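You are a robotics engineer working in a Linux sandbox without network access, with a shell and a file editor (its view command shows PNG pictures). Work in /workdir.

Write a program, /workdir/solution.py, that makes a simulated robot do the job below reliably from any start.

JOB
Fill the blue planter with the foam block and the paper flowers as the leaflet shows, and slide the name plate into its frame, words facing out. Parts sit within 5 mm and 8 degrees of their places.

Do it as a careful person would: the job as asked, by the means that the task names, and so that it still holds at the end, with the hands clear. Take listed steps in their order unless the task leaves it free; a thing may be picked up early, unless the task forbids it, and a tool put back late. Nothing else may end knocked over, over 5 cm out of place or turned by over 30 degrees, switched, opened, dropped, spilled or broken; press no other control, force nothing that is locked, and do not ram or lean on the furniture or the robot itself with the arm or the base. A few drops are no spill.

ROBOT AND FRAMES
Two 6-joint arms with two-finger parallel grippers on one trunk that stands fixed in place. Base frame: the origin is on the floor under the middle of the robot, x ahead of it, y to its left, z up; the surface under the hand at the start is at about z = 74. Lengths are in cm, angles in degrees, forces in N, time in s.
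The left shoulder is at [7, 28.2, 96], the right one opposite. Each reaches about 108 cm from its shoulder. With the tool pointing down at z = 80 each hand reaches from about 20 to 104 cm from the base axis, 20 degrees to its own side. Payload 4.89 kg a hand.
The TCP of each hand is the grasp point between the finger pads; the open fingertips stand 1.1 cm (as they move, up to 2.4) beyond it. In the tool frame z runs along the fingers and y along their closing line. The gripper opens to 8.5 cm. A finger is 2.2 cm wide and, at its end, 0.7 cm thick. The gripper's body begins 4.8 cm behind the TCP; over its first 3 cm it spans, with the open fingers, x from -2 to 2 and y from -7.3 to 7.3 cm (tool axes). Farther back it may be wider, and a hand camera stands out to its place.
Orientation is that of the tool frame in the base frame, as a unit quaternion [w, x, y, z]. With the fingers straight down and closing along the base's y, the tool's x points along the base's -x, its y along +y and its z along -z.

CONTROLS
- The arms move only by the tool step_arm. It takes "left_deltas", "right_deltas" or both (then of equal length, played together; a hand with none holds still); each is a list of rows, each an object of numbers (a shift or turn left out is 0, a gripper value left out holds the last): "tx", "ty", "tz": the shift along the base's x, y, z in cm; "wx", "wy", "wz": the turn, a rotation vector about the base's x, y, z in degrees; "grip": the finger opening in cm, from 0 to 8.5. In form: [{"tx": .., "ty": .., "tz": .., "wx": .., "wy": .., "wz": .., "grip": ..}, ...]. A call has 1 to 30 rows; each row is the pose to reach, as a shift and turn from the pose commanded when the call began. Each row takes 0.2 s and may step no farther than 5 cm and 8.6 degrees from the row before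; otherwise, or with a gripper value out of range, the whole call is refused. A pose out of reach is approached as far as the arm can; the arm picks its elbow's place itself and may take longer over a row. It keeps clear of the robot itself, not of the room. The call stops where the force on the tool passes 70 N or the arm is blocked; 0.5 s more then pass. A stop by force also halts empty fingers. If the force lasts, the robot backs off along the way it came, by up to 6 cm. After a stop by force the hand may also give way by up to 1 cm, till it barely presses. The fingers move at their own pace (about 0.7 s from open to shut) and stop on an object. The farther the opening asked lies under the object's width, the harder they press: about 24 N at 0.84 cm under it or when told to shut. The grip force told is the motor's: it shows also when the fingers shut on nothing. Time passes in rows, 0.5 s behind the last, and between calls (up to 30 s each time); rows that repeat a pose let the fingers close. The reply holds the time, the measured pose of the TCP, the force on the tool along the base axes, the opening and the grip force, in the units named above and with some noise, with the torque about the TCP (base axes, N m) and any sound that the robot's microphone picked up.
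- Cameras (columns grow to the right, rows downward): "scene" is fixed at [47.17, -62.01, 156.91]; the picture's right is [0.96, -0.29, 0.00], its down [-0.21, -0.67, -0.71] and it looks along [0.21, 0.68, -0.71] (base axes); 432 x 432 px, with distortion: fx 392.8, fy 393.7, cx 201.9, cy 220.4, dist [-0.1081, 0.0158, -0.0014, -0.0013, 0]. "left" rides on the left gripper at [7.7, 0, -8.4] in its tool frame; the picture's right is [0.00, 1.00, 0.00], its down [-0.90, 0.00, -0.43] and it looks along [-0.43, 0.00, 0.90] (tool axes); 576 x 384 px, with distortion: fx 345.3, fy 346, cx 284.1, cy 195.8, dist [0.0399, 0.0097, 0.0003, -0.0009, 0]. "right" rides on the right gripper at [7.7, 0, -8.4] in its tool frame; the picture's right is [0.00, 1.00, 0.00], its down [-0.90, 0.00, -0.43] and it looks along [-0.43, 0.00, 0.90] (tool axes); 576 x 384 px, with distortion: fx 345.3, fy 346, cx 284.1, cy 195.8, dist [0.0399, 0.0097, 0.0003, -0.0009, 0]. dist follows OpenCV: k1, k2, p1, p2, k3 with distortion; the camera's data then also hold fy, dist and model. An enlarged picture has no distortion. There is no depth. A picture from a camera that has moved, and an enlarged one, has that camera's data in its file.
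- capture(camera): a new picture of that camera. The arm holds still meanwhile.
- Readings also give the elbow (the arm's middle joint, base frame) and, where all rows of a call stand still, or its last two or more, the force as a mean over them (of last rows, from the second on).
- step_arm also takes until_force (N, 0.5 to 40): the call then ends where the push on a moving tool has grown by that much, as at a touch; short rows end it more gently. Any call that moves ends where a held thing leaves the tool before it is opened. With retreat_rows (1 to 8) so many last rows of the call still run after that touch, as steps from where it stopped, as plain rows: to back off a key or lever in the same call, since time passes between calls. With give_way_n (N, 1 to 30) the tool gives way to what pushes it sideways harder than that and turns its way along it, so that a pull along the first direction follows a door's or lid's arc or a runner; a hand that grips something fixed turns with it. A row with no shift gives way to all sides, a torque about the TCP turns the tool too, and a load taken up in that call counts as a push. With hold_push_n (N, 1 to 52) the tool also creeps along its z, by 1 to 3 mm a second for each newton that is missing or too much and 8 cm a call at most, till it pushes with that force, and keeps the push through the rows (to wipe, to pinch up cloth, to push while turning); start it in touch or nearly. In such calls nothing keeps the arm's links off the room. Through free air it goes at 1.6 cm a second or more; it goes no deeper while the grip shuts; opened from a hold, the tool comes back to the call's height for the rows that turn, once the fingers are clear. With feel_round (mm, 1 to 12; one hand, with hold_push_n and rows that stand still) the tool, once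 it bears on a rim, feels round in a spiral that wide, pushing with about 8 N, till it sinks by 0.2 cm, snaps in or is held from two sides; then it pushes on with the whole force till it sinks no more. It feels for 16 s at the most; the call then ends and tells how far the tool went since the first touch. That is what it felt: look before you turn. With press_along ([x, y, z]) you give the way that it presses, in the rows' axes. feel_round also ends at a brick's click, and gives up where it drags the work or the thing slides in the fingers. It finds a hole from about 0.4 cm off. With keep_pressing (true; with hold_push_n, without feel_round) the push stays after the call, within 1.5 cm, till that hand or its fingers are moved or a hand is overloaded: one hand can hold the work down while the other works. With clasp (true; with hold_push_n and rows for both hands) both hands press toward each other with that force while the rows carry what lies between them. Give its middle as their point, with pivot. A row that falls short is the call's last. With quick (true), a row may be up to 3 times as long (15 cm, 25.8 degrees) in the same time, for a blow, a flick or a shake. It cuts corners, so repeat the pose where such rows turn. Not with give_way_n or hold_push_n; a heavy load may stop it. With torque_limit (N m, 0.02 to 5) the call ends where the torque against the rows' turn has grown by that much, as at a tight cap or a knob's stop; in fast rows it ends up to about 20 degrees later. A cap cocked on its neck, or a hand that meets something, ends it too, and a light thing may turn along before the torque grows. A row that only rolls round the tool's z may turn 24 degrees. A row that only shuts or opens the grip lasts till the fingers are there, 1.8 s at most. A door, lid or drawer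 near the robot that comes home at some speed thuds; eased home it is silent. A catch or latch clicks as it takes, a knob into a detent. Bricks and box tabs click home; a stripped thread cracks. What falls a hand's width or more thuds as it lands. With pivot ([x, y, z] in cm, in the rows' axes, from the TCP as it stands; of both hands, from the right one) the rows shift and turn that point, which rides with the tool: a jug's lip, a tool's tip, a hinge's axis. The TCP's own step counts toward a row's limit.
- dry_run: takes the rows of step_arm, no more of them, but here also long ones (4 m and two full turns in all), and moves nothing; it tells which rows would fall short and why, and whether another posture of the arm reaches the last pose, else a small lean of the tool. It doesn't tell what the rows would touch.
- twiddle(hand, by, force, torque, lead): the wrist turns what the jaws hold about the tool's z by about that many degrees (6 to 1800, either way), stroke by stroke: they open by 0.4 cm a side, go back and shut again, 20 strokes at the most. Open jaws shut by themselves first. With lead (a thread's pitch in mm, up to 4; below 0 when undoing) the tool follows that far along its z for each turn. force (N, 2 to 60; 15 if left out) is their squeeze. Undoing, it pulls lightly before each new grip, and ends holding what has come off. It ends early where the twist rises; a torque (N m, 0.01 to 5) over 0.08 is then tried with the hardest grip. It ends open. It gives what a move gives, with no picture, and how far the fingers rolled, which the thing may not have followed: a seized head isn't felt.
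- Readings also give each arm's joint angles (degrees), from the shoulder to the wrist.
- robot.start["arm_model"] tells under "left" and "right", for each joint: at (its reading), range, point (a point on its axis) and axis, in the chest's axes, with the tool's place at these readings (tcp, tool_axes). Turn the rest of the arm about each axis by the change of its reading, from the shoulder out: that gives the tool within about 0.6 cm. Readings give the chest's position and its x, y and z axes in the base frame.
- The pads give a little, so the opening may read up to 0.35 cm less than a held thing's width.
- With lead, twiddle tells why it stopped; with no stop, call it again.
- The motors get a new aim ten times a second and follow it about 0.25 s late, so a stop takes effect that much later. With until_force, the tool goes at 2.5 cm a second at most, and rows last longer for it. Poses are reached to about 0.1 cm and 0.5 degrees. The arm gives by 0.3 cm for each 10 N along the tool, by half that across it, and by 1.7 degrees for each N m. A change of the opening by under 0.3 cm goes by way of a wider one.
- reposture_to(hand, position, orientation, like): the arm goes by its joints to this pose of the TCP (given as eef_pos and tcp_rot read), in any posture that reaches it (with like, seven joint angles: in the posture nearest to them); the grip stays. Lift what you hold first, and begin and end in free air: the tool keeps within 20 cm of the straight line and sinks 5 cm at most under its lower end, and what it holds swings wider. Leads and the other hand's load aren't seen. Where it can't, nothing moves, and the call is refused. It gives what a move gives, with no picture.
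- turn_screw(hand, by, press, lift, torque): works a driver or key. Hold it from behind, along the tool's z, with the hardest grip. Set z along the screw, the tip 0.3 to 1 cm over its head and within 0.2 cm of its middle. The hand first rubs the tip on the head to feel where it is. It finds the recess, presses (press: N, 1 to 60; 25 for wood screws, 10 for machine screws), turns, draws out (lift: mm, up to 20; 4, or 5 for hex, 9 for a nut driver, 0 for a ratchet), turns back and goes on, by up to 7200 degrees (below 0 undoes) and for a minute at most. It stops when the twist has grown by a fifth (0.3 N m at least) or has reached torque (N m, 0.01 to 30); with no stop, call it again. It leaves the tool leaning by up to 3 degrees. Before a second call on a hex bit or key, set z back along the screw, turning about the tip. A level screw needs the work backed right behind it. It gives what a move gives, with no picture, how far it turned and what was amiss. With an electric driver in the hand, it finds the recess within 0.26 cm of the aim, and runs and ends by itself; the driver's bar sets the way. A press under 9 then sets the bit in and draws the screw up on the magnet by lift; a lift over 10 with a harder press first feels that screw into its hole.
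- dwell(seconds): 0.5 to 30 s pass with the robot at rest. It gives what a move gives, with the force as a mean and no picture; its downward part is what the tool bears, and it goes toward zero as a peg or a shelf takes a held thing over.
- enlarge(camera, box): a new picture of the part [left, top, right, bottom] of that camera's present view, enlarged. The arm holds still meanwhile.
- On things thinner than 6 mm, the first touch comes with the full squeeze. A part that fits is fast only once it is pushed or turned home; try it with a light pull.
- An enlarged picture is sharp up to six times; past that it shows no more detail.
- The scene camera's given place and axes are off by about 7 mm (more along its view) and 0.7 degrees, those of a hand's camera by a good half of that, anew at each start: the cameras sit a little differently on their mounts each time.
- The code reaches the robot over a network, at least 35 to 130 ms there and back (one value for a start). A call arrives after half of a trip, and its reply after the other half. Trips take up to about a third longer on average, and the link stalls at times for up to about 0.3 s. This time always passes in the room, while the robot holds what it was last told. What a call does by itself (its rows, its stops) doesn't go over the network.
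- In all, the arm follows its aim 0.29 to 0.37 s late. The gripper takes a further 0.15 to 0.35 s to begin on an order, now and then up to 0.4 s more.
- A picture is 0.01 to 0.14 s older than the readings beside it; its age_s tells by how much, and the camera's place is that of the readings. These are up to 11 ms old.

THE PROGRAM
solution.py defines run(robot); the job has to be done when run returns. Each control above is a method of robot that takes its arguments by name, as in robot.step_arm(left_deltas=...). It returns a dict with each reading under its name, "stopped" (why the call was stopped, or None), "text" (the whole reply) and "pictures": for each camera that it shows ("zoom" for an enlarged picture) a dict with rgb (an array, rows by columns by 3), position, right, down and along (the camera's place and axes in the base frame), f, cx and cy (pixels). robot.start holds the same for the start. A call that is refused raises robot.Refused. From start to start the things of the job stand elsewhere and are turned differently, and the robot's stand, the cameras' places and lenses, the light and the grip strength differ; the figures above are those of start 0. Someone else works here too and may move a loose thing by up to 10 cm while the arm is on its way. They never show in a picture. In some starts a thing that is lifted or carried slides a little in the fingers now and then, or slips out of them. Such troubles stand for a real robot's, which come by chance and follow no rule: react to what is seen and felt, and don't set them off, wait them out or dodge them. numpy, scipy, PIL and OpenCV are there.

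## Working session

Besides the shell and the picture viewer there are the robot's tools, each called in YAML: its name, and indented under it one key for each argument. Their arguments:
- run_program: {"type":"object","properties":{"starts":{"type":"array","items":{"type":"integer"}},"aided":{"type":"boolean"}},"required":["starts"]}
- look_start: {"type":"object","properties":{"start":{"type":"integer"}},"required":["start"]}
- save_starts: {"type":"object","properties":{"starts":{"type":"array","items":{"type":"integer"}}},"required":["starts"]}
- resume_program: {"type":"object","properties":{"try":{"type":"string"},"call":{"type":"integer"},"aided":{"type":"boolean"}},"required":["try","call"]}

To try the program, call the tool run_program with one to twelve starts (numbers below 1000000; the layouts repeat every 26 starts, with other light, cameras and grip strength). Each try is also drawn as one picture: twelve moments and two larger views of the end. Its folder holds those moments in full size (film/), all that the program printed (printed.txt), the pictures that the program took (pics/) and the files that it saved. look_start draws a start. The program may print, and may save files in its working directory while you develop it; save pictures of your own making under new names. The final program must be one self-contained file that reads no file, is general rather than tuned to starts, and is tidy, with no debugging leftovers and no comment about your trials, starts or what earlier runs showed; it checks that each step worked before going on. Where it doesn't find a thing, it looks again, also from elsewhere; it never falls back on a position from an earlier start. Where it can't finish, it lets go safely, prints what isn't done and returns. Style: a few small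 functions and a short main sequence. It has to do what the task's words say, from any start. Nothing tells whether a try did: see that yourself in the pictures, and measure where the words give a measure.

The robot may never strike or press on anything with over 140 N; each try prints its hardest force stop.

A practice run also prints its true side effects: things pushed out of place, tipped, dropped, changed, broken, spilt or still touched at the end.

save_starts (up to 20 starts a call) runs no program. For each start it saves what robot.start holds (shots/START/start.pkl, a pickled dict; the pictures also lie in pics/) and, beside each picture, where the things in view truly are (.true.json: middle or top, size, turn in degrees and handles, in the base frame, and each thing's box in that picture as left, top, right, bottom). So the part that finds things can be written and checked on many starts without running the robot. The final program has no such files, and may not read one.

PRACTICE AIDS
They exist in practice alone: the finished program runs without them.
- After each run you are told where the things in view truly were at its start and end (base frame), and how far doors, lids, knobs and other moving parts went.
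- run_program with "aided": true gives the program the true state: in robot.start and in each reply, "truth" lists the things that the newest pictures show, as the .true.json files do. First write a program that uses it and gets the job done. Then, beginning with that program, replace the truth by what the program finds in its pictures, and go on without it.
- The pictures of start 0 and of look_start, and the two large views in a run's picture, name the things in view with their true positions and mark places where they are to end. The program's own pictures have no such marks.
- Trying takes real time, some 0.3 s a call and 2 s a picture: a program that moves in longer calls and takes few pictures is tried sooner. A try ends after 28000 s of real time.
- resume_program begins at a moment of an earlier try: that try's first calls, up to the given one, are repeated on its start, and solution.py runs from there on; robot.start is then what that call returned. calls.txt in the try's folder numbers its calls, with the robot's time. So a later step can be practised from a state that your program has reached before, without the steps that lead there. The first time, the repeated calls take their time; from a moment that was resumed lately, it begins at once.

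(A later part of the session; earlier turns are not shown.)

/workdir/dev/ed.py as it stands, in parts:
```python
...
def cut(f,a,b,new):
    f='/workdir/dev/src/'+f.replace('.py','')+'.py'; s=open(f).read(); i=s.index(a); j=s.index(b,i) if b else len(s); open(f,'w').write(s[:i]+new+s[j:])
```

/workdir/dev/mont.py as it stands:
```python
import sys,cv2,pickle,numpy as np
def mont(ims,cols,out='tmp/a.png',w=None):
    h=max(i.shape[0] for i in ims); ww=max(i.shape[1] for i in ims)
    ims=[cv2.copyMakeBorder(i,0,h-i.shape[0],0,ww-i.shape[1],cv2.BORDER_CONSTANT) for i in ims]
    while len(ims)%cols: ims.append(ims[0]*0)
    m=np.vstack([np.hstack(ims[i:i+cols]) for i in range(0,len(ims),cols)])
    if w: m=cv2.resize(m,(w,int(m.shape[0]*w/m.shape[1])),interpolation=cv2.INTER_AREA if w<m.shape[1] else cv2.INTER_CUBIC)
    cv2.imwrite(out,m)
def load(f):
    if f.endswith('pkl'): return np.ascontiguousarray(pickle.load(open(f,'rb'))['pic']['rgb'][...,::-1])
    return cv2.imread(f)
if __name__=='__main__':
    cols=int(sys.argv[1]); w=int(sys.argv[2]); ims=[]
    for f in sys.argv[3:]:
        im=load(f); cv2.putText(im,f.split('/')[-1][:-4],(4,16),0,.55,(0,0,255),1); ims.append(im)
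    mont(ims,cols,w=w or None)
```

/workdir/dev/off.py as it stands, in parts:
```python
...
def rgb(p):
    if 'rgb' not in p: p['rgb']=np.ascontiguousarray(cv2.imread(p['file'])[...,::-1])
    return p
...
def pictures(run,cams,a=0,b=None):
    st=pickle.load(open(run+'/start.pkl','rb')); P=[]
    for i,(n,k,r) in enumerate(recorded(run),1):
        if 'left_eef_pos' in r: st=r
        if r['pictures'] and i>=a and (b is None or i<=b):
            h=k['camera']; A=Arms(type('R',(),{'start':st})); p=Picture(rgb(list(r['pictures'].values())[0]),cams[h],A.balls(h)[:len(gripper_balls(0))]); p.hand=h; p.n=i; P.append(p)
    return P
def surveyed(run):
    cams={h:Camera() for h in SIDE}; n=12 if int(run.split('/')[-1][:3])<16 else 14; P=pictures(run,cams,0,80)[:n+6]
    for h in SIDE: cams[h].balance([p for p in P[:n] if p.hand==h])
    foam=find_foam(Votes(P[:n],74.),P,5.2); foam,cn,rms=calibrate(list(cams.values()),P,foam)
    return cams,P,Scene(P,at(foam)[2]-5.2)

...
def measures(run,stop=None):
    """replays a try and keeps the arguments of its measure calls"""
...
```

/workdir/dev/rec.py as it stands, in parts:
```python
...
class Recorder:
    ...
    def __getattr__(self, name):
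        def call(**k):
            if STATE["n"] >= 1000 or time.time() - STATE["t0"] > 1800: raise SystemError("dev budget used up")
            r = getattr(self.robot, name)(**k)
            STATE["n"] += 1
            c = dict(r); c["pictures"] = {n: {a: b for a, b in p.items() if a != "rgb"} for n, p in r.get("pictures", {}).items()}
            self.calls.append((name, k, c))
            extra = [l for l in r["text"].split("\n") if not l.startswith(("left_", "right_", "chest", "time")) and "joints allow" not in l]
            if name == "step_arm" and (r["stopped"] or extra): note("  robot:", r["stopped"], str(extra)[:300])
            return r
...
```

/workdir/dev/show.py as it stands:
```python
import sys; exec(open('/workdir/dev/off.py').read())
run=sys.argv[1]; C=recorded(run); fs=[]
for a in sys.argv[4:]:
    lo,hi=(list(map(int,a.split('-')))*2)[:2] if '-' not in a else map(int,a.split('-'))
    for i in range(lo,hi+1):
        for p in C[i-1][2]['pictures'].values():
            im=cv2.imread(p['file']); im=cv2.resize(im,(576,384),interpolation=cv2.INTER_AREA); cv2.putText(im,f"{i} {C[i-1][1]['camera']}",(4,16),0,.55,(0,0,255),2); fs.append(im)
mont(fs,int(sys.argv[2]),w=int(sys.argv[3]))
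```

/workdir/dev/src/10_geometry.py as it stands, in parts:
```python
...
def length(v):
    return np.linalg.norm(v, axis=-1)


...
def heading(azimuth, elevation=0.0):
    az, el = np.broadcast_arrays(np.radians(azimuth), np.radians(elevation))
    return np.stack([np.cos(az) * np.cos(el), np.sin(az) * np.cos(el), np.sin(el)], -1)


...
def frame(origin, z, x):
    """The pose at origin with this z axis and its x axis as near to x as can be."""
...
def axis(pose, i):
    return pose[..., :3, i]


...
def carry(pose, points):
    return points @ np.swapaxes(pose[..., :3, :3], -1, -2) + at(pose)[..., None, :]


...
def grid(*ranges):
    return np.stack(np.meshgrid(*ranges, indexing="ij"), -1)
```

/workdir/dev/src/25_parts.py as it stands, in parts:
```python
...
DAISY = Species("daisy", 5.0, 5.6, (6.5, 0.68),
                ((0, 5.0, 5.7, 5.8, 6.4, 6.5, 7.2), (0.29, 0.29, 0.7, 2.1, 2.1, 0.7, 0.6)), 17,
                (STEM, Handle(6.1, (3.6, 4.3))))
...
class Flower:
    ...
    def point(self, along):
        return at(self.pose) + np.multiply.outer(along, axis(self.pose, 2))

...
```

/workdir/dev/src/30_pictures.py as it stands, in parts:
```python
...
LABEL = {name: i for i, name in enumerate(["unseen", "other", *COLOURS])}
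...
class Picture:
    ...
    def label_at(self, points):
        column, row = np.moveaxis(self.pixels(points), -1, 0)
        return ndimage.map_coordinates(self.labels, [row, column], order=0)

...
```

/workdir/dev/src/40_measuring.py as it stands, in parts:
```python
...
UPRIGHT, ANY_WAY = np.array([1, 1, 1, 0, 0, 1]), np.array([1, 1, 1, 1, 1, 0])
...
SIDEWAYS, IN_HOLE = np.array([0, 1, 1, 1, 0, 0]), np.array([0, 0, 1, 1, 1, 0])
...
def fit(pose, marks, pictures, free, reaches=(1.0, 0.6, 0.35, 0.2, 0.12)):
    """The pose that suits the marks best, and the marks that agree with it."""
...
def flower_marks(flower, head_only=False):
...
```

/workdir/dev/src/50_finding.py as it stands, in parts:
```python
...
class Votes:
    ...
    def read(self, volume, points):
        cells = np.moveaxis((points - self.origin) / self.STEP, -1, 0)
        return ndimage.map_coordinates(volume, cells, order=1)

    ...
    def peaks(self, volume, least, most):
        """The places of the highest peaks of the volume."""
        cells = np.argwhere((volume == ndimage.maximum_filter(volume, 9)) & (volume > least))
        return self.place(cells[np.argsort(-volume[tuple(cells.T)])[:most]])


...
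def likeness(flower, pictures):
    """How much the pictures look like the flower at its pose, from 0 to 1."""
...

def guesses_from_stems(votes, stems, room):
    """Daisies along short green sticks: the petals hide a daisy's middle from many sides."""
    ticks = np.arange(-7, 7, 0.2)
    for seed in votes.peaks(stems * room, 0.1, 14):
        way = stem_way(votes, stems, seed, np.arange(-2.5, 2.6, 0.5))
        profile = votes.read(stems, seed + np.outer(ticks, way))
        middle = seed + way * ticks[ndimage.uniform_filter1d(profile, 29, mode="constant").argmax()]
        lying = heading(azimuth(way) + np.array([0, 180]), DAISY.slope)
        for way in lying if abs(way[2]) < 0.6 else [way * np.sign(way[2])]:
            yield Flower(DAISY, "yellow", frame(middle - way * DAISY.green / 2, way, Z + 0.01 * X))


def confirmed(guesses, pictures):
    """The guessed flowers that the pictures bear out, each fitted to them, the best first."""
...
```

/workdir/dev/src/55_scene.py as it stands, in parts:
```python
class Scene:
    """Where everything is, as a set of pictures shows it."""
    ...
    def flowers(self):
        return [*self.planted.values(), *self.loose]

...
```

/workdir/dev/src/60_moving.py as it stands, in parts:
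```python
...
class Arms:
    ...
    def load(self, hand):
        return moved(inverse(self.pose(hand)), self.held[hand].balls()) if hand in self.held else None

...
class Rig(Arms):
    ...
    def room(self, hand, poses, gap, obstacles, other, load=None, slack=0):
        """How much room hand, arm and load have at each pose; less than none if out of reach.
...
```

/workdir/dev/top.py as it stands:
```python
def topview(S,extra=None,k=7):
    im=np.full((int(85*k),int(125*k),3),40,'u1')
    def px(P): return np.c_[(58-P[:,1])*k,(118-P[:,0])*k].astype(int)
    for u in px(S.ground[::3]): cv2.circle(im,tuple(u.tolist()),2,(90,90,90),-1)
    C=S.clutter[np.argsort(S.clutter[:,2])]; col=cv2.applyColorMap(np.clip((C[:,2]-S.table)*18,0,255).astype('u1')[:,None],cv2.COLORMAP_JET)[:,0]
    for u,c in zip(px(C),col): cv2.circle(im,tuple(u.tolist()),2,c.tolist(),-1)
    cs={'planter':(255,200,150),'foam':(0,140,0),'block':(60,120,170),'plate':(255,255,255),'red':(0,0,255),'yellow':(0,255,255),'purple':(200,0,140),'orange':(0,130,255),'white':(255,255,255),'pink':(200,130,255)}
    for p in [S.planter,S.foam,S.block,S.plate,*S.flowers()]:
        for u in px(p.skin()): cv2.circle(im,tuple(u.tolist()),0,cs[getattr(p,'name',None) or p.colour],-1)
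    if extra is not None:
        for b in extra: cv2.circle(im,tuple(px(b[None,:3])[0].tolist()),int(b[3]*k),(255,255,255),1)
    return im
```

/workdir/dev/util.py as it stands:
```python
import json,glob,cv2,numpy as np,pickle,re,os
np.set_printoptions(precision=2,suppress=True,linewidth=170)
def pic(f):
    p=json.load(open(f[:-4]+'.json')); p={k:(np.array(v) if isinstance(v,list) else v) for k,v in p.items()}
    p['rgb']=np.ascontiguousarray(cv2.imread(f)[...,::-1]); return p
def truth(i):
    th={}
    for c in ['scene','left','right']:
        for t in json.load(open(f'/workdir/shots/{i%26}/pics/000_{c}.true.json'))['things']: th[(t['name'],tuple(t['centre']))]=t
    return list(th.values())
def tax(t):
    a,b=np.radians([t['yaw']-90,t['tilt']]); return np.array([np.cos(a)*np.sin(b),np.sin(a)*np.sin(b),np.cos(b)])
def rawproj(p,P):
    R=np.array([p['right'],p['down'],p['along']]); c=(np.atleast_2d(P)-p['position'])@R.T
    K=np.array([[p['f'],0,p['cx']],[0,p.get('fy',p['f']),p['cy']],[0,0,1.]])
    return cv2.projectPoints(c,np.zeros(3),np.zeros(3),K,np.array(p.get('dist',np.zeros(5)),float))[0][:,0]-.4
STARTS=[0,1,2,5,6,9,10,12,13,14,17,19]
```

```bash
cd /workdir; sed -n 18,75p runs/016_start103/log.txt | cut -c1-260 | grep -v "measure .* 0 moved"; python dev/show.py runs/016_start100 3 1728 124-135
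```

```text
[52] scene 73.98 planter [78.97 -2.32 78.57] -88.4 foam [78.97 -2.32 79.97] [4]
[52] loose red tulip [64.8 23.2 75.1] yellow tulip [75.5  7.  79.6] purple tulip [58.3 13.7 75.1] orange tulip [90.1 17.8 75.1] white daisy [ 70.3 -32.1  75.2] pink daisy [89.  -5.7 75.2]
[52] undone ['name plate', 'red tulip', 'yellow tulip', 'purple tulip', 'orange tulip', 'pink daisy', 'white daisy']
[52] pick yellow tulip right -3.82 tool z [ 0.01 -0.01 -1.  ] grasp [1.85 0.   4.98] [-1.    0.   -0.09]
[57] measure yellow tulip 58 moved [ 0.   -0.   -0.02 -0.05  0.   -0.  ] at [68.01 11.95 78.68]
[61] gap 0.58 [-0.05  0.03  0.08]
[67] pick pink daisy right -3.68 tool z [ 0.11 -0.16 -0.98] grasp [1.85 0.   3.78] [-1.    0.   -0.09]
[69] measure pink daisy 37 moved [ 0.   -0.01  0.03  0.16  0.    0.  ] at [86.94 -2.94 74.24]
[73] gap 0.6 [-0.09  0.03 -0.04]
[84] measure plate 107 moved [ 0.2   0.16 -0.07  0.    0.   -1.95] at [ 63.17 -27.69  79.02]
[84] TROUBLE the plate cannot be reached
[122] best planter 932
[122] measure red tulip 1 moved [-0.    0.    0.23  3.45  0.72 -0.  ] at [80.04  5.81 76.99]
[122] measure orange tulip 1 moved [ 0.   -0.   -0.25 -1.23  2.02 -0.01] at [ 80.49 -10.38  76.52]
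[122] best foam block 94
[122] scene 73.98 planter [78.96 -2.33 78.57] -88.4 foam [66.35 -4.48 79.18] []
[122] loose red tulip [64.8 23.2 75.1] yellow tulip [ 91.9 -27.   75.2] purple tulip [58.2 13.7 75.1] orange tulip [90.1 17.8 75.1] white daisy [ 70.3 -32.1  75.2] white daisy [ 99.5 -25.8  75.2]
[122] undone ['name plate', 'foam block', 'red tulip', 'yellow tulip', 'purple tulip', 'orange tulip', 'white daisy', 'pink daisy', 'white daisy']
[122] TROUBLE a step that was done seems to be undone
[158] best planter 724
[158] best foam block 82
[158] scene 73.98 planter [78.97 -2.34 78.57] -88.4 foam [66.37 -4.49 79.17] []
[158] loose red tulip [64.8 23.2 75.1] yellow tulip [ 92.  -27.   74.7] purple tulip [58.3 13.8 75.1] orange tulip [90.1 17.8 75.2] white daisy [ 70.3 -32.1  75.2] pink daisy [ 62.6 -41.4  75.2] white daisy [70.9  4.6 79.3]
[158] undone ['name plate', 'foam block', 'red tulip', 'yellow tulip', 'purple tulip', 'orange tulip', 'white daisy', 'pink daisy', 'white daisy']
[158] pick white daisy right -2.54 tool z [-0.01  0.19 -0.98] grasp [1.85 0.   3.78] [-1.    0.   -0.09]
[162] measure white daisy 18 moved [ 0.   -0.06  0.36 -0.21 -0.   -0.  ] at [67.89  5.99 79.3 ]
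[165]   robot: stopped in row 4 (right hand): the force on the tool changed by as much as was asked; the commanded pose now lies on the row's line, as far along as the tool got ["stopped in row 4 (right hand): the force on the tool changed by as much as was as
[167] TROUBLE the fingers did not get the white daisy
[203] best planter 760
[203] best foam block 96
[203] scene 73.98 planter [78.96 -2.32 78.57] -88.4 foam [66.38 -4.42 79.18] []
[203] loose red tulip [64.8 23.2 75.1] yellow tulip [ 91.9 -27.   75.2] purple tulip [58.2 13.8 75.1] orange tulip [90.1 17.8 75.2] white daisy [ 70.3 -32.1  75.2] white daisy [ 99.5 -25.8  75.2]
[203] undone ['name plate', 'foam block', 'red tulip', 'yellow tulip', 'purple tulip', 'orange tulip', 'white daisy', 'pink daisy', 'white daisy']
[208] measure plate 97 moved [ 0.28  0.14 -0.06  0.    0.   -1.52] at [ 63.16 -27.77  79.02]
[208] pick plate right 1.83 tool z [ 0.  0. -1.] grasp [0.   0.   1.08] [ 0.  0. -1.]
[214] gap 0.28 [0.02 0.02 0.03]
[219] measure planter 151 moved [ 0.01 -0.    0.    0.    0.    0.17] at [78.96 -2.34 78.57]
[220] measure plate 65 moved [-0.07 -0.    0.09  0.    0.07  0.  ] at [72.33 -2.58 86.7 ]
```

View /workdir/tmp/a.png

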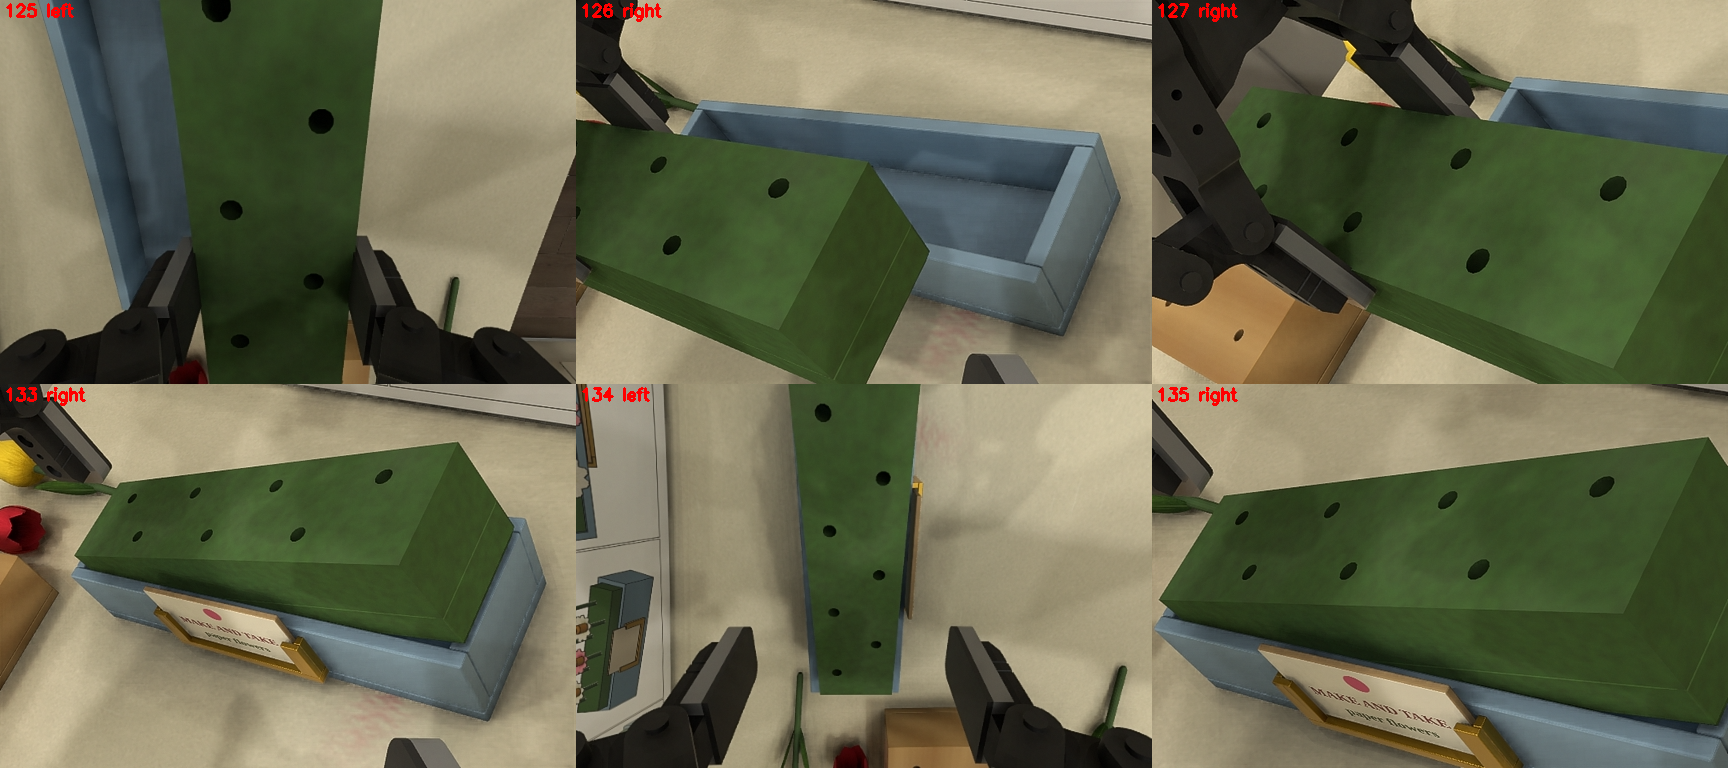

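```bash
cd /workdir; python - <<'E'
import json,glob
T=json.load(open(glob.glob('shots/25/pics/*scene.true.json')[0]))
T=T if isinstance(T,list) else T.get('things',T)
for t in T: print(t['name'],t.get('centre') or t.get('top'))
E
sed -n 75,135p runs/016_start103/log.txt | cut -c1-260 | grep "pick\|loose\|TROUBLE"; python dev/show.py runs/016_start103 4 1728 1-37
```

```text
blue planter [78.7, -2.3, 76.3]
dry foam block [66.4, -4.5, 76.6]
red crepe tulip [64.8, 23.2, 75.2]
yellow crepe tulip [75.5, 7.0, 79.6]
purple crepe tulip [58.2, 13.7, 75.2]
orange crepe tulip [90.1, 17.9, 75.2]
white crepe daisy [70.3, -32.2, 75.2]
pink crepe daisy [89.0, -5.6, 75.2]
white crepe daisy [99.3, -25.8, 75.2]
name plate [63.1, -27.7, 76.9]
slotted block [63.1, -27.7, 74.9]
brass bush [69.8, -46.0, 74.9]
stem block [76.2, 20.2, 76.2]
black shafted roller [80.8, -45.5, 80.8]
brass bush [69.8, -52.0, 74.9]
stem block [79.8, -25.0, 75.7]
[228] pick foam right 1.14 tool z [ 0. -0. -1.] grasp [0.   0.   0.74] [ 0.  0. -1.]
[250] pick red tulip right 2.28 tool z [ 0.25  0.24 -0.94] grasp [2.17 0.   5.56] [-0.91  0.   -0.41]
[276] pick yellow tulip right 0.05 tool z [-0.04  0.31 -0.95] grasp [2.01 0.   5.49] [-0.91  0.   -0.41]
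[302] pick purple tulip left 0.25 tool z [-0.08  0.3  -0.95] grasp [2.01 0.   5.49] [-0.91  0.   -0.41]
[327] pick orange tulip left 0.77 tool z [-0.09 -0.3  -0.95] grasp [2.01 0.   5.49] [-0.91  0.   -0.41]
[352] pick white daisy right 0.48 tool z [ 0.14 -0.15 -0.98] grasp [1.88 0.   4.22] [-0.91  0.   -0.41]
[377] pick white daisy right -5.52 tool z [ 0.18  0.03 -0.98] grasp [1.85 0.   3.78] [-1.    0.   -0.09]
[392] pick white daisy right -1.63 tool z [-0.1  -0.08 -0.99] grasp [1.69 0.   4.14] [-0.91  0.   -0.41]
[399] TROUBLE the white daisy slipped out of the fingers
```

View /workdir/tmp/a.png

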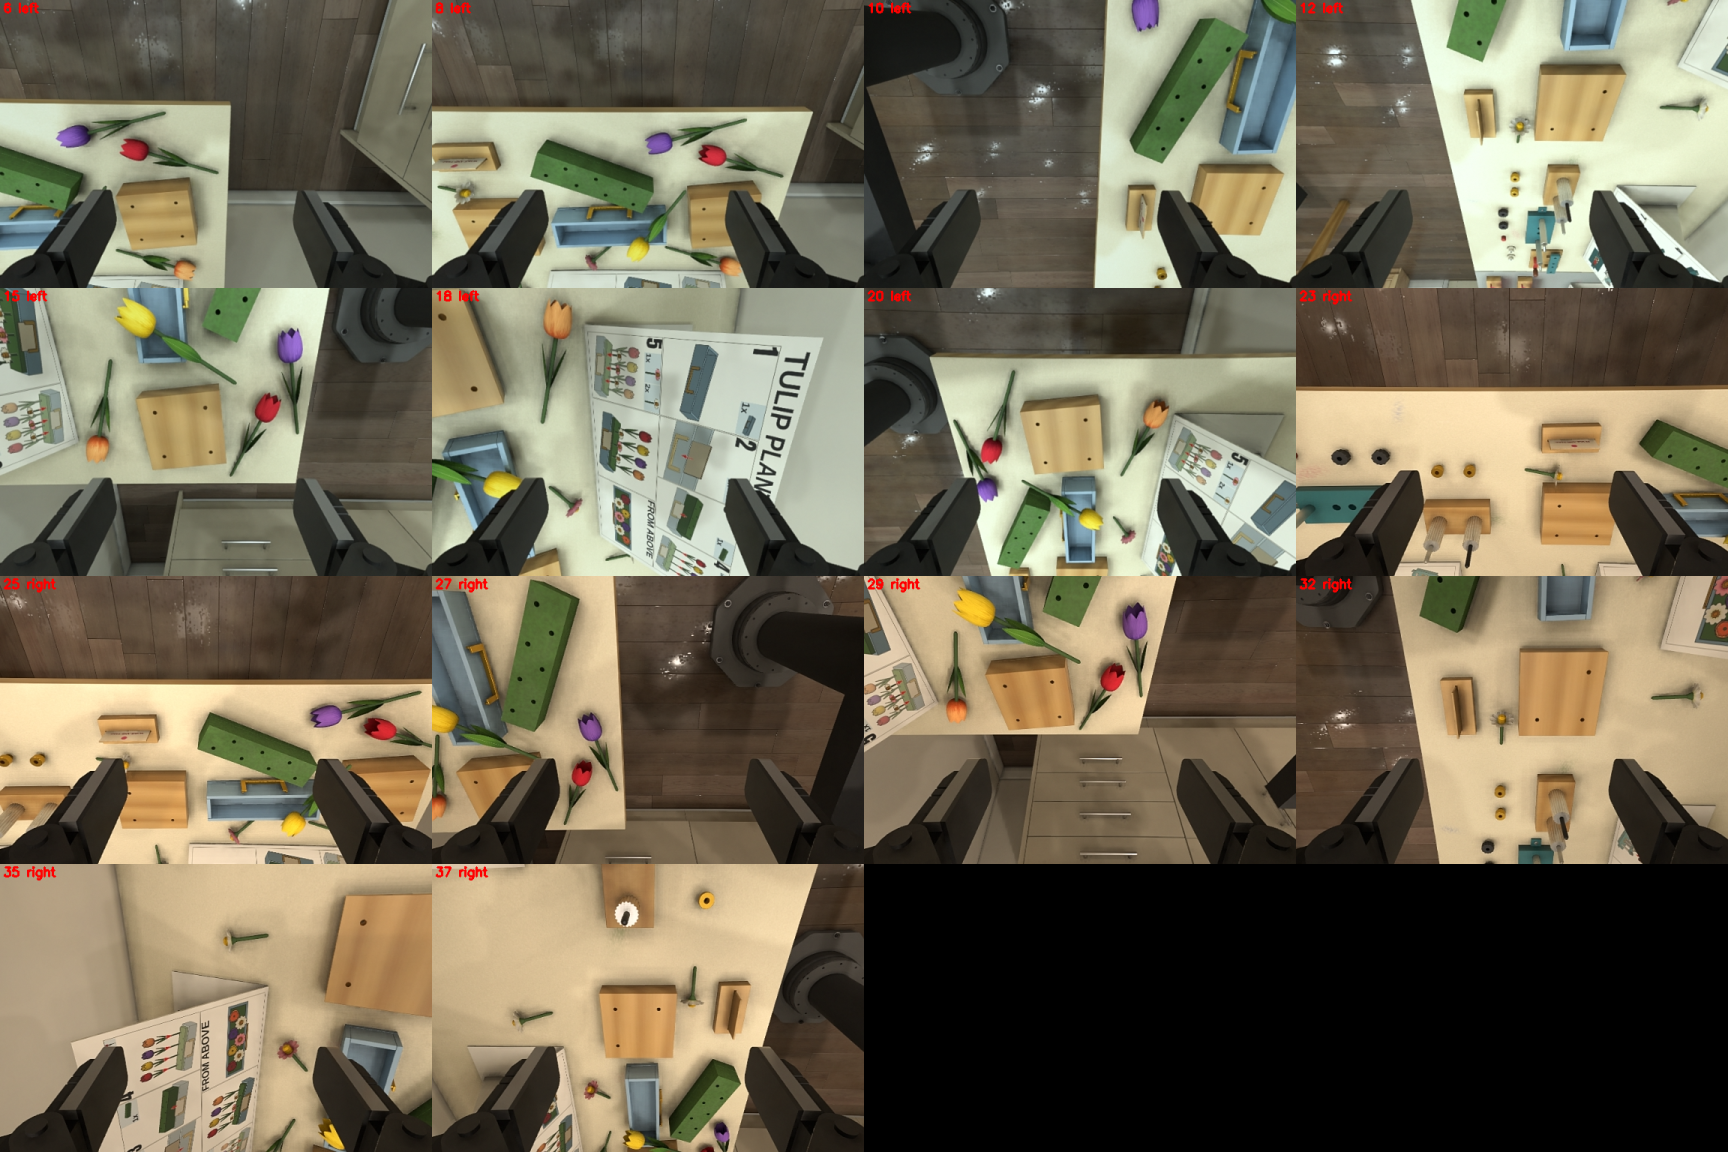

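```bash
cd /workdir; cat > tmp/d1.py <<'E'
exec(open('/workdir/dev/off.py').read())
note=lambda *a:0
run='runs/016_start103'
cams,P,S=surveyed(run)
_c=confirmed
def confirmed(guesses,pictures):
    G=list(guesses); out=_c(G,pictures)
    for f in G:
        if f.species is DAISY:
            s=likeness(f,pictures)
            if s>0.12: print('  ',f,f.point(3.65).round(1),axis(f.pose,2).round(2),round(s,2),len(fit(f.pose,flower_marks(f),pictures,ANY_WAY,(0.12,))[1]))
    return out
for a,b in ((85,122),(123,158),(168,203)):
    print(a,b); PP=pictures(run,cams,a,b)[-14:]; Scene(PP,S.table)
print('first'); Scene(P,S.table)
E
python tmp/d1.py
```

```text
85 122
   white daisy [ 70.3 -32.1  75.2] [0.04 0.96 0.29] 0.68 147
   white daisy [ 99.5 -25.8  75.2] [0.94 0.16 0.3 ] 0.67 180
   white daisy [ 70.3 -32.1  75.2] [0.04 0.96 0.29] 0.68 147
   white daisy [ 70.2 -33.3  74.7] [-0.04 -0.94 -0.35] 0.13 77
   white daisy [ 91.1 -28.3  76. ] [ 0.31 -0.93  0.19] 0.32 126
   white daisy [65.8 25.6 74.4] [0.2  0.97 0.14] 0.13 61
123 158
   white daisy [ 70.3 -32.1  75.2] [0.04 0.96 0.28] 0.67 199
   pink daisy [ 62.6 -41.4  75.1] [ 0.18 -0.94  0.29] 0.43 191
   white daisy [ 70.3 -32.1  75.1] [0.04 0.96 0.28] 0.67 200
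   white daisy [97.8  4.3 77.9] [0.16 0.99 0.05] 0.12 85
   white daisy [70.9  4.6 79.3] [ 0.92 -0.4  -0.  ] 0.37 78
168 203
   white daisy [ 70.3 -32.1  75.2] [0.03 0.96 0.29] 0.67 181
   white daisy [ 99.5 -25.8  75.1] [0.94 0.16 0.3 ] 0.61 171
   white daisy [ 70.3 -32.1  75.2] [0.03 0.96 0.29] 0.67 182
   white daisy [57.4 14.5 75.1] [-0.02  1.   -0.08] 0.14 122
   white daisy [ 91.2 -28.3  76.7] [ 0.16 -0.98 -0.13] 0.3 72
first
   white daisy [ 70.3 -32.1  75.1] [0.05 0.96 0.28] 0.72 199
   pink daisy [89.  -5.7 75.2] [ 0.58 -0.76  0.29] 0.51 187
   white daisy [ 99.5 -25.8  75.1] [0.94 0.16 0.29] 0.67 234
   pink daisy [89.  -5.7 75.2] [ 0.58 -0.76  0.29] 0.51 186
   white daisy [ 70.3 -32.1  75.1] [0.05 0.96 0.28] 0.72 196
   white daisy [71.4  1.2 79.1] [0.39 0.92 0.03] 0.28 176
   white daisy [ 65.7 -11.7  79.1] [ 0.4   0.92 -0.  ] 0.18 227
```

```bash
cd /workdir; cat > tmp/d1.py <<'E'
exec(open('/workdir/dev/off.py').read())
note=lambda *a:0
run='runs/016_start103'
cams,P,S=surveyed(run)
_g=guesses_from_stems
def guesses_from_stems(votes,stems,room):
    pk=votes.peaks(stems*room,0.05,40)
    print([ (p.round(0).tolist(), round(float(votes.read(stems,p[None])[0]),2)) for p in pk[:22]])
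    for t in ([62.6,-41.4,75.1],[99.5,-25.8,75.1]):
        print(t,'seen',votes.read(votes.seen.astype(float),np.array([t])), 'room',votes.read(room.astype(float),np.array([t])),[(i,round(float(votes.read(stems,p[None])[0]),2)) for i,p in enumerate(pk) if length(p-t)<4])
    G=list(_g(votes,stems,room))
    for f in G:
        if min(length(f.point(3.65)-t) for t in ([62.6,-41.4,75.1],[99.5,-25.8,75.1]))<5: print('   guess',f.point(3.65).round(1),axis(f.pose,2).round(2))
    return G
for a,b in ((85,122),(123,158),(168,203)):
    print(a,b); PP=pictures(run,cams,a,b)[-14:]; Scene(PP,S.table)
E
python tmp/d1.py
```

```text
85 122
[([101.0, -26.0, 76.0], 0.44), ([63.0, -42.0, 76.0], 0.4), ([98.0, -26.0, 74.0], 0.38), ([70.0, -34.0, 74.0], 0.37), ([90.0, -28.0, 77.0], 0.27), ([64.0, -32.0, 84.0], 0.26), ([94.0, -5.0, 84.0], 0.24), ([94.0, -10.0, 84.0], 0.24), ([89.0, 19.0, 78.0], 0.23), ([96.0, 6.0, 84.0], 0.23), ([94.0, -8.0, 84.0], 0.23), ([114.0, -22.0, 78.0], 0.2), ([60.0, 16.0, 83.0], 0.2), ([66.0, 24.0, 78.0], 0.19), ([89.0, -34.0, 83.0], 0.19), ([64.0, 22.0, 78.0], 0.19), ([95.0, -14.0, 83.0], 0.19), ([63.0, -13.0, 81.0], 0.18), ([65.0, 18.0, 81.0], 0.18), ([68.0, -2.0, 82.0], 0.18), ([60.0, 10.0, 81.0], 0.18), ([88.0, -24.0, 81.0], 0.18)]
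[62.6, -41.4, 75.1] seen [6.] room [1.] [(1, 0.4)]
[99.5, -25.8, 75.1] seen [6.] room [1.] [(0, 0.44), (2, 0.38)]
   guess [100.6 -25.2  76.4] [-0.6   0.49  0.63]
   guess [ 63.  -41.9  76.5] [0.   0.74 0.67]
   guess [ 99.9 -26.   75.1] [0.96 0.   0.29]
   guess [ 98.2 -26.   75.1] [-0.96  0.    0.29]
123 158
[([62.0, -40.0, 75.0], 0.39), ([101.0, -26.0, 76.0], 0.39), ([70.0, -34.0, 74.0], 0.36), ([95.0, -15.0, 84.0], 0.24), ([90.0, -28.0, 77.0], 0.23), ([88.0, 26.0, 84.0], 0.22), ([88.0, 18.0, 77.0], 0.21), ([90.0, -24.0, 80.0], 0.21), ([64.0, -34.0, 84.0], 0.21), ([87.0, -24.0, 84.0], 0.21), ([88.0, 22.0, 84.0], 0.19), ([94.0, 4.0, 84.0], 0.18), ([68.0, 4.0, 81.0], 0.18), ([95.0, 7.0, 83.0], 0.17), ([66.0, 23.0, 79.0], 0.16), ([57.0, 13.0, 78.0], 0.16), ([56.0, 20.0, 76.0], 0.15), ([64.0, -10.0, 82.0], 0.15), ([95.0, -25.0, 78.0], 0.15), ([84.0, 8.0, 84.0], 0.15), ([62.0, 18.0, 81.0], 0.15), ([62.0, 24.0, 83.0], 0.15)]
[62.6, -41.4, 75.1] seen [6.] room [1.] [(0, 0.39)]
[99.5, -25.8, 75.1] seen [6.9] room [1.] [(1, 0.39)]
   guess [ 62.4 -39.9  75.3] [-0.2   0.94  0.29]
   guess [ 62.7 -41.5  75.3] [ 0.2  -0.94  0.29]
   guess [100.4 -25.2  76.8] [-0.6   0.3   0.74]
168 203
[([63.0, -42.0, 76.0], 0.41), ([101.0, -26.0, 76.0], 0.36), ([98.0, -26.0, 75.0], 0.35), ([70.0, -34.0, 74.0], 0.28), ([90.0, -34.0, 84.0], 0.27), ([88.0, 18.0, 77.0], 0.22), ([57.0, 14.0, 77.0], 0.22), ([90.0, -27.0, 77.0], 0.21), ([89.0, -24.0, 81.0], 0.2), ([64.0, -12.0, 81.0], 0.19), ([88.0, -22.0, 84.0], 0.18), ([95.0, -14.0, 84.0], 0.18), ([94.0, -24.0, 80.0], 0.17), ([95.0, 8.0, 83.0], 0.17), ([85.0, 11.0, 84.0], 0.17), ([62.0, 24.0, 82.0], 0.16), ([66.0, 24.0, 78.0], 0.15), ([70.0, 2.0, 81.0], 0.15), ([114.0, -25.0, 75.0], 0.15), ([64.0, -32.0, 84.0], 0.15), ([96.0, -22.0, 83.0], 0.15), ([68.0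, -2.0, 82.0], 0.14)]
[62.6, -41.4, 75.1] seen [6.] room [1.] [(0, 0.41)]
[99.5, -25.8, 75.1] seen [7.] room [1.] [(1, 0.36), (2, 0.35)]
   guess [ 63.  -42.   76.4] [0.   0.78 0.63]
   guess [100.3 -25.1  77. ] [-0.53  0.34  0.78]
   guess [ 98.3 -26.   75.2] [-0.96  0.    0.29]
   guess [ 99.9 -26.   75.2] [ 0.96 -0.    0.29]
```

```bash
cd /workdir; nproc; free -g | head -2; cat dev/surveys.py dev/ed.py; cat tmp/cache.py; df -h /workdir | tail -1; du -sh runs
```

```text
2
               total        used        free      shared  buff/cache   available
Mem:               3           0           3           0           0           3
exec(open('/workdir/dev/off.py').read())
np.set_printoptions(precision=1,suppress=True,linewidth=200)
def note(*a): pass
import re
_conf=confirmed
def confirmed(guesses,pictures):
    guesses=list(guesses); r=_conf(guesses,pictures); ALL.extend((likeness(f,pictures),f) for f in guesses); return r
for run in sys.argv[1:]:
    ALL=[]; cams,P,S=surveyed(run); last=0
    marks=[int(m) for m in re.findall(r'^\[(\d+)\] scene',open(run+'/log.txt').read(),re.M)] if os.path.exists(run+'/log.txt') else [0]
    for k,n in enumerate(marks):
        t=time.time()
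        if k: 
            ALL=[]; Q=[q for q in pictures(run,cams,max(n-52,0),n)]; full=[i for i,q in enumerate(Q) if q.rgb.shape[0]==384]; S=Scene(Q[full[-12 if int(run[5:8])<16 else -14]:],S.table,S)
        good=[s for s,f in ALL if f in S.loose]; bad=[s for s,f in ALL if all(length(f.point(3)-g.point(3))>2 for g in S.flowers())]
        print(run[5:],n,len(S.flowers()),'planted',len(S.planted),'scores',np.sort(good).round(2).tolist(),'best other',round(max(bad+[0]),2),round(time.time()-t))
def sub(f,a,b):
    f='/workdir/dev/src/'+f.replace('.py','')+'.py'; s=open(f).read(); assert s.count(a)>=1,(f,a); open(f,'w').write(s.replace(a,b))
def cut(f,a,b,new):
    f='/workdir/dev/src/'+f.replace('.py','')+'.py'; s=open(f).read(); i=s.index(a); j=s.index(b,i) if b else len(s); open(f,'w').write(s[:i]+new+s[j:])
exec(open('/workdir/dev/off.py').read()); exec(open('/workdir/dev/top.py').read())
note=lambda *a:0
from multiprocessing import Pool
def f(a):
    run=glob.glob(f'runs/01[1345]_start{a}')[-1]
    if os.path.exists(run+'/calls.pkl'): S=surveyed(run)[2]
    else:
        files=sorted(glob.glob(run+'/pics/*.png'),key=lambda f:int(f.split('/')[-1].split('_')[0])); files=[f for f in files if '/000_' not in f]
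        P,cams=load(run,files=files[:18]); foam=find_foam(Votes(P[:12],74.),P,5.2); foam,cn,rms=calibrate(list(cams.values()),P,foam); S=Scene(P,at(foam)[2]-5.2)
    dz=74-S.table
    for p in [S.planter,S.foam,S.block,S.plate,*S.loose]: p.pose=shift(dz*Z)@p.pose
    S.clutter=S.clutter+dz*Z; S.ground=S.ground+dz*Z; S.edge=S.edge+dz*Z; S.table=74.
    pickle.dump(S,open(f'tmp/scene_{a}.pkl','wb'))
    im=topview(S); cv2.putText(im,a+f' n={len(S.loose)}',(10,580),0,1.2,(255,255,255),2); return im
with Pool(2) as p: ims=p.map(f,sys.argv[1:],1)
mont(ims,4,w=1800)
/dev/vda        252G  3.6G   78G   5% /
1.8G	runs
```

```bash
cd /workdir; cp -r dev/src tmp/src_016; sed -i 's/ or time.time() - STATE\["t0"\] > 1800//' dev/rec.py; python - <<'E'
exec(open('dev/ed.py').read())
cut('50_finding','def guesses_from_stems','def confirmed','''def guesses_from_stems(votes, stems, room):
    """Daisies along short green sticks: the petals hide a daisy's middle from many sides."""
    along = np.arange(0.3, DAISY.green, 0.5)[:, None, None]
    for seed in votes.peaks(stems * room, 0.1, 12):
        for slopes in ([DAISY.slope], range(30, 91, 6), range(-90, 7, 6)):
            ways = heading(*grid(np.arange(0, 360, 5), slopes).reshape(-1, 2).T)
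            tips = seed - along * ways
            scores = votes.read(stems, tips + along[:, None] * ways).mean(0)
            tip, way = np.unravel_index(scores.argmax(), scores.shape)
            yield Flower(DAISY, "yellow", frame(tips[tip, way], ways[way], Z + 0.01 * X))


''')
E
cat > dev/daisies.py <<'E'
exec(open('/workdir/dev/off.py').read())
import re,json
from multiprocessing import Pool
def note(*a): pass
_conf=confirmed; ALL=[]
def ring(d,pictures):
    r = carry(d.pose, 1.4 * heading(np.arange(0, 360, 10)) + 6.1 * Z); L=np.array([p.label_at(r) for p in pictures]); n=max(np.count_nonzero(L),1)
    return [round(np.isin(L,[LABEL[c] for c in cs]).sum()/n,2).item() for cs in (['pink'],['green','yellow'],['blue'],['wood'])]
def confirmed(guesses,pictures):
    guesses=list(guesses); r=_conf(guesses,pictures); ALL.extend((likeness(f,pictures),f,ring(f,pictures)) for f in guesses if f.species is DAISY); return r
def f(run):
    out=[]; ALL.clear(); cams,P,S=surveyed(run)
    marks=[int(m) for m in re.findall(r'^\[(\d+)\] scene',open(run+'/log.txt').read(),re.M)][:5]
    for k,n in enumerate(marks):
        t=time.process_time()
        try:
          if k:
            ALL.clear(); Q=[q for q in pictures(run,cams,max(n-60,0),n)]; full=[i for i,q in enumerate(Q) if q.rgb.shape[0]==384]; S=Scene(Q[full[-12 if int(run[5:8])<16 else -14]:],S.table,S)
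        except Trouble as e: out.append(f'{run[5:]} {n} TROUBLE {e}'); continue
        if len(S.planted)==7: continue
        seen=[]; txt=[]
        for s,d,r in sorted(ALL,key=lambda x:-x[0]):
            if s>0.22 and all(length(d.point(3)-e.point(3))>1 for e in seen):
                seen.append(d); txt.append(f"{'*' if d in S.loose else ''}{str(d.colour)[0]}{d.point(3.65).round(0).astype(int).tolist()} {s:.2f} {r[:3]}".replace(', ',','))
        out.append(f'{run[5:]} {n} n={len(S.flowers())} pl={len(S.planted)} '+' | '.join(txt))
    return out
with Pool(2) as p:
    for o in p.imap(f,sys.argv[1:]): print('\n'.join(o),flush=True)
E
ls runs; timeout 570 python dev/daisies.py runs/016_start{103,90,100,101,83,88,92,80}
```

```text
003_start17
004_start0
005_start0
006_start0
007_start0
008_start0
008_start1
008_start10
008_start12
008_start13
008_start14
008_start17
008_start19
008_start2
008_start5
008_start6
008_start9
009_start22
010_start0
010_start1
010_start2
011_start15
011_start21
011_start22
011_start25
012_start0
012_start5
012_start7
013_start0
013_start7
014_start26
014_start29
014_start32
014_start39
015_start64
015_start66
015_start69
015_start71
015_start72
015_start73
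015_start74
015_start75
015_start76
015_start77
016_start100
016_start101
016_start103
016_start80
016_start83
016_start88
016_start90
016_start92
016_start103 52 n=7 pl=1 *w[70,-32,75] 0.72 [0.0,0.02,0.0] | w[99,-26,75] 0.67 [0.0,0.1,0.0] | *p[89,-6,75] 0.51 [0.67,0.05,0.0] | w[60,-13,75] 0.23 [0.0,0.46,0.0] | w[64,-15,76] 0.23 [0.0,0.65,0.0]
016_start103 122 n=7 pl=0 *w[70,-32,75] 0.68 [0.0,0.03,0.0] | *w[99,-26,75] 0.67 [0.0,0.09,0.0] | *p[63,-41,75] 0.50 [0.73,0.08,0.0]
016_start103 158 n=7 pl=0 *w[70,-32,75] 0.67 [0.0,0.07,0.0] | *w[100,-26,75] 0.55 [0.0,0.07,0.0] | *p[63,-41,75] 0.43 [0.69,0.09,0.0] | w[91,-28,76] 0.28 [0.0,0.29,0.0]
016_start103 203 n=7 pl=0 *w[70,-32,75] 0.67 [0.0,0.03,0.0] | *w[99,-26,75] 0.62 [0.0,0.09,0.0] | *p[63,-41,75] 0.51 [0.67,0.09,0.0] | w[62,-13,80] 0.46 [0.0,0.42,0.0]
016_start103 438 n=7 pl=5 *w[64,-2,75] 0.74 [0.0,0.1,0.0] | *p[63,-41,75] 0.43 [0.69,0.1,0.0] | w[77,-9,83] 0.28 [0.0,0.56,0.13] | w[77,-1,83] 0.25 [0.0,0.46,0.01]
016_start90 52 n=7 pl=0 *p[86,-29,75] 0.76 [0.79,0.05,0.0] | *w[59,-39,75] 0.68 [0.0,0.06,0.0] | *w[80,-37,75] 0.46 [0.0,0.03,0.0]
016_start90 421 n=5 pl=5 w[72,-4,80] 0.26 [0.0,0.46,0.42]
016_start90 463 n=6 pl=6 w[76,-3,76] 0.24 [0.07,0.51,0.04] | w[72,-4,83] 0.22 [0.0,0.63,0.0]
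016_start90 505 n=6 pl=5 *p[75,-9,83] 0.31 [0.69,0.11,0.0]
016_start90 547 n=7 pl=6 *w[74,-3,76] 0.32 [0.02,0.52,0.2] | w[87,-14,79] 0.23 [0.0,0.28,0.32]
016_start100 54 n=7 pl=0 *w[99,-19,75] 0.80 [0.0,0.08,0.0] | *p[64,-21,75] 0.77 [0.75,0.09,0.0] | *w[80,-27,75] 0.55 [0.0,0.09,0.0]
016_start100 173 n=7 pl=0 *p[64,-21,75] 0.77 [0.75,0.09,0.0] | *w[99,-19,75] 0.73 [0.0,0.06,0.0] | *w[80,-27,75] 0.70 [0.0,0.1,0.0]
016_start101 52 n=7 pl=0 *w[61,-31,75] 0.73 [0.0,0.1,0.0] | *p[69,-31,75] 0.56 [0.71,0.08,0.0] | *w[100,-24,75] 0.55 [0.0,0.07,0.0] | w[98,1,87] 0.29 [0.11,0.03,0.0]
016_start101 195 n=7 pl=0 *w[61,-31,75] 0.69 [0.0,0.12,0.0] | *w[100,-24,75] 0.68 [0.0,0.08,0.0] | *p[69,-31,75] 0.62 [0.72,0.08,0.0]
016_start83 53 n=7 pl=0 *w[70,-43,75] 0.61 [0.0,0.12,0.0] | *w[88,-17,75] 0.60 [0.0,0.08,0.0] | *p[92,-44,75] 0.44 [0.68,0.0,0.0]
016_start83 143 n=7 pl=0 *w[70,-43,75] 0.63 [0.0,0.13,0.0] | *p[92,-44,75] 0.57 [0.72,0.01,0.0] | *w[88,-17,75] 0.54 [0.0,0.08,0.0]
016_start88 52 n=7 pl=0 *w[65,5,75] 0.80 [0.0,0.12,0.0] | *w[59,-24,75] 0.73 [0.0,0.1,0.0] | *p[87,-26,75] 0.48 [0.61,0.08,0.0]
016_start88 138 n=7 pl=0 *w[59,-24,75] 0.75 [0.0,0.1,0.0] | *w[65,5,75] 0.75 [0.0,0.14,0.0] | *p[87,-26,75] 0.58 [0.56,0.09,0.0]
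016_start88 413 TROUBLE the foam block is not to be seen
016_start92 52 n=7 pl=0 *w[65,-43,75] 0.75 [0.0,0.05,0.0] | *w[78,-29,75] 0.68 [0.0,0.06,0.0] | *p[58,-16,75] 0.64 [0.45,0.14,0.0] | w[52,0,81] 0.29 [0.0,0.6,0.0] | w[42,-1,75] 0.24 [0.0,0.15,0.0]
016_start80 52 n=7 pl=0 *w[53,-43,75] 0.64 [0.0,0.12,0.0] | *p[84,-38,75] 0.59 [0.62,0.03,0.0] | *w[83,-49,75] 0.45 [0.0,0.1,0.0]
```

```bash
cd /workdir; cat > tmp/d2.py <<'E'
exec(open('/workdir/dev/off.py').read())
from multiprocessing import Pool
note=lambda *a:0
def ring(pose,pictures):
    r = carry(pose, 1.4 * heading(np.arange(0, 360, 10)) + 6.1 * Z); L=np.array([p.label_at(r) for p in pictures]); n=max(np.count_nonzero(L),1)
    return [round(np.isin(L,[LABEL[c] for c in cs]).sum()/n,2).item() for cs in (['pink'],['green','yellow'],['blue'])]
def f(run):
    M=measures(run); out=[]; keep=[]
    for i,e in enumerate(M):
        if 'daisy' in e['name'] and tuple(e['free'])==tuple(IN_HOLE) and e['ok']: out.append(f"{e['n']} {e['name'][0]} np={len(e['pictures'])} {ring(e['after'],e['pictures'])}")
        if e['name']=='foam' and tuple(e['free'])==(1,1,0,0,0,0):
            pl=M[i-2]; fl=M[i-1]
            keep.append(dict(n=e['n'],name=fl['name'],pose=e['pose'],after=e['after'],planter0=pl['pose'],planter1=pl['after'],flower0=fl['pose'],flower1=fl['after'],pics=[dict(mount=p.mount,lens=p.lens,rgb=p.rgb,seen=p.seen,gains=p.camera.gains,seat=p.camera.seat) for p in pl['pictures']]))
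    pickle.dump(keep,open('tmp/m_p'+run[5:]+'.pkl','wb'))
    return run+' '+' | '.join(out)
with Pool(2,maxtasksperchild=1) as p:
    for o in p.imap(f,sys.argv[1:]): print(o,flush=True)
E
timeout 575 python tmp/d2.py runs/016_start{103,90,100,101,83,88,92,80}
```

```text
runs/016_start103 37 w np=14 [0.0, 0.42, 0.38] | 52 w np=20 [0.0, 0.43, 0.3] | 52 p np=20 [0.0, 0.06, 0.69] | 377 w np=2 [0.0, 0.0, 0.0] | 438 w np=16 [0.0, 0.03, 0.0] | 469 p np=2 [1.0, 0.0, 0.0] | 492 w np=2 [0.0, 0.0, 0.0] | 531 w np=16 [0.0, 0.04, 0.0] | 531 p np=16 [0.92, 0.02, 0.0] | 531 w np=16 [0.0, 0.02, 0.0]
ended 621 
runs/016_start90 37 w np=14 [0.0, 0.03, 0.63] | 52 w np=20 [0.0, 0.03, 0.52] | 274 w np=2 [0.0, 0.0, 0.0] | 312 w np=2 [0.0, 0.0, 0.0] | 383 p np=2 [0.22, 0.14, 0.0] | 421 w np=16 [0.0, 0.09, 0.0] | 421 p np=16 [0.13, 0.05, 0.0] | 463 w np=16 [0.0, 0.08, 0.0] | 463 p np=16 [0.14, 0.08, 0.0] | 505 w np=16 [0.0, 0.08, 0.0] | 505 p np=16 [0.1, 0.02, 0.0] | 547 w np=16 [0.0, 0.11, 0.0] | 547 p np=16 [0.15, 0.1, 0.0] | 589 w np=16 [0.0, 0.07, 0.0] | 589 p np=16 [0.14, 0.06, 0.0]
runs/016_start100 331 w np=2 [0.0, 0.01, 0.0] | 359 p np=2 [0.96, 0.0, 0.0] | 400 w np=2 [0.0, 0.0, 0.0] | 439 w np=16 [0.0, 0.03, 0.0] | 439 p np=16 [0.9, 0.05, 0.0] | 439 w np=16 [0.0, 0.04, 0.0]
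runs/016_start101 340 w np=2 [0.0, 0.03, 0.0] | 364 p np=2 [0.96, 0.0, 0.0] | 409 w np=2 [0.0, 0.0, 0.0] | 448 w np=16 [0.0, 0.0, 0.0] | 448 p np=16 [0.94, 0.0, 0.0] | 448 w np=16 [0.0, 0.07, 0.0]
runs/016_start83 37 p np=14 [0.0, 0.14, 0.32] | 37 w np=14 [0.0, 0.15, 0.23] | 53 w np=20 [0.0, 0.09, 0.31] | 53 p np=20 [0.0, 0.16, 0.22] | 53 w np=20 [0.0, 0.11, 0.21] | 298 w np=2 [0.0, 0.0, 0.0] | 324 p np=2 [0.97, 0.0, 0.0] | 348 w np=2 [0.0, 0.0, 0.0] | 387 w np=16 [0.0, 0.02, 0.0] | 387 p np=16 [0.75, 0.02, 0.0] | 387 w np=16 [0.0, 0.05, 0.0]
runs/016_start88 324 w np=2 [0.0, 0.0, 0.0] | 349 p np=2 [0.99, 0.0, 0.0] | 374 w np=2 [0.0, 0.01, 0.0] | 413 w np=16 [0.0, 0.0, 0.0] | 413 p np=16 [0.93, 0.0, 0.0] | 413 w np=16 [0.0, 0.03, 0.0]
runs/016_start92 259 w np=2 [0.0, 0.0, 0.0] | 287 p np=2 [0.58, 0.0, 0.0] | 324 w np=2 [0.0, 0.0, 0.0] | 363 w np=16 [0.0, 0.07, 0.0] | 363 p np=16 [0.7, 0.06, 0.0] | 363 w np=16 [0.0, 0.05, 0.0]
runs/016_start80 257 w np=2 [0.0, 0.01, 0.0] | 282 p np=2 [0.94, 0.0, 0.0] | 307 w np=2 [0.0, 0.0, 0.0] | 346 w np=16 [0.0, 0.04, 0.0] | 346 p np=16 [0.92, 0.04, 0.0] | 346 w np=16 [0.0, 0.09, 0.0]
```

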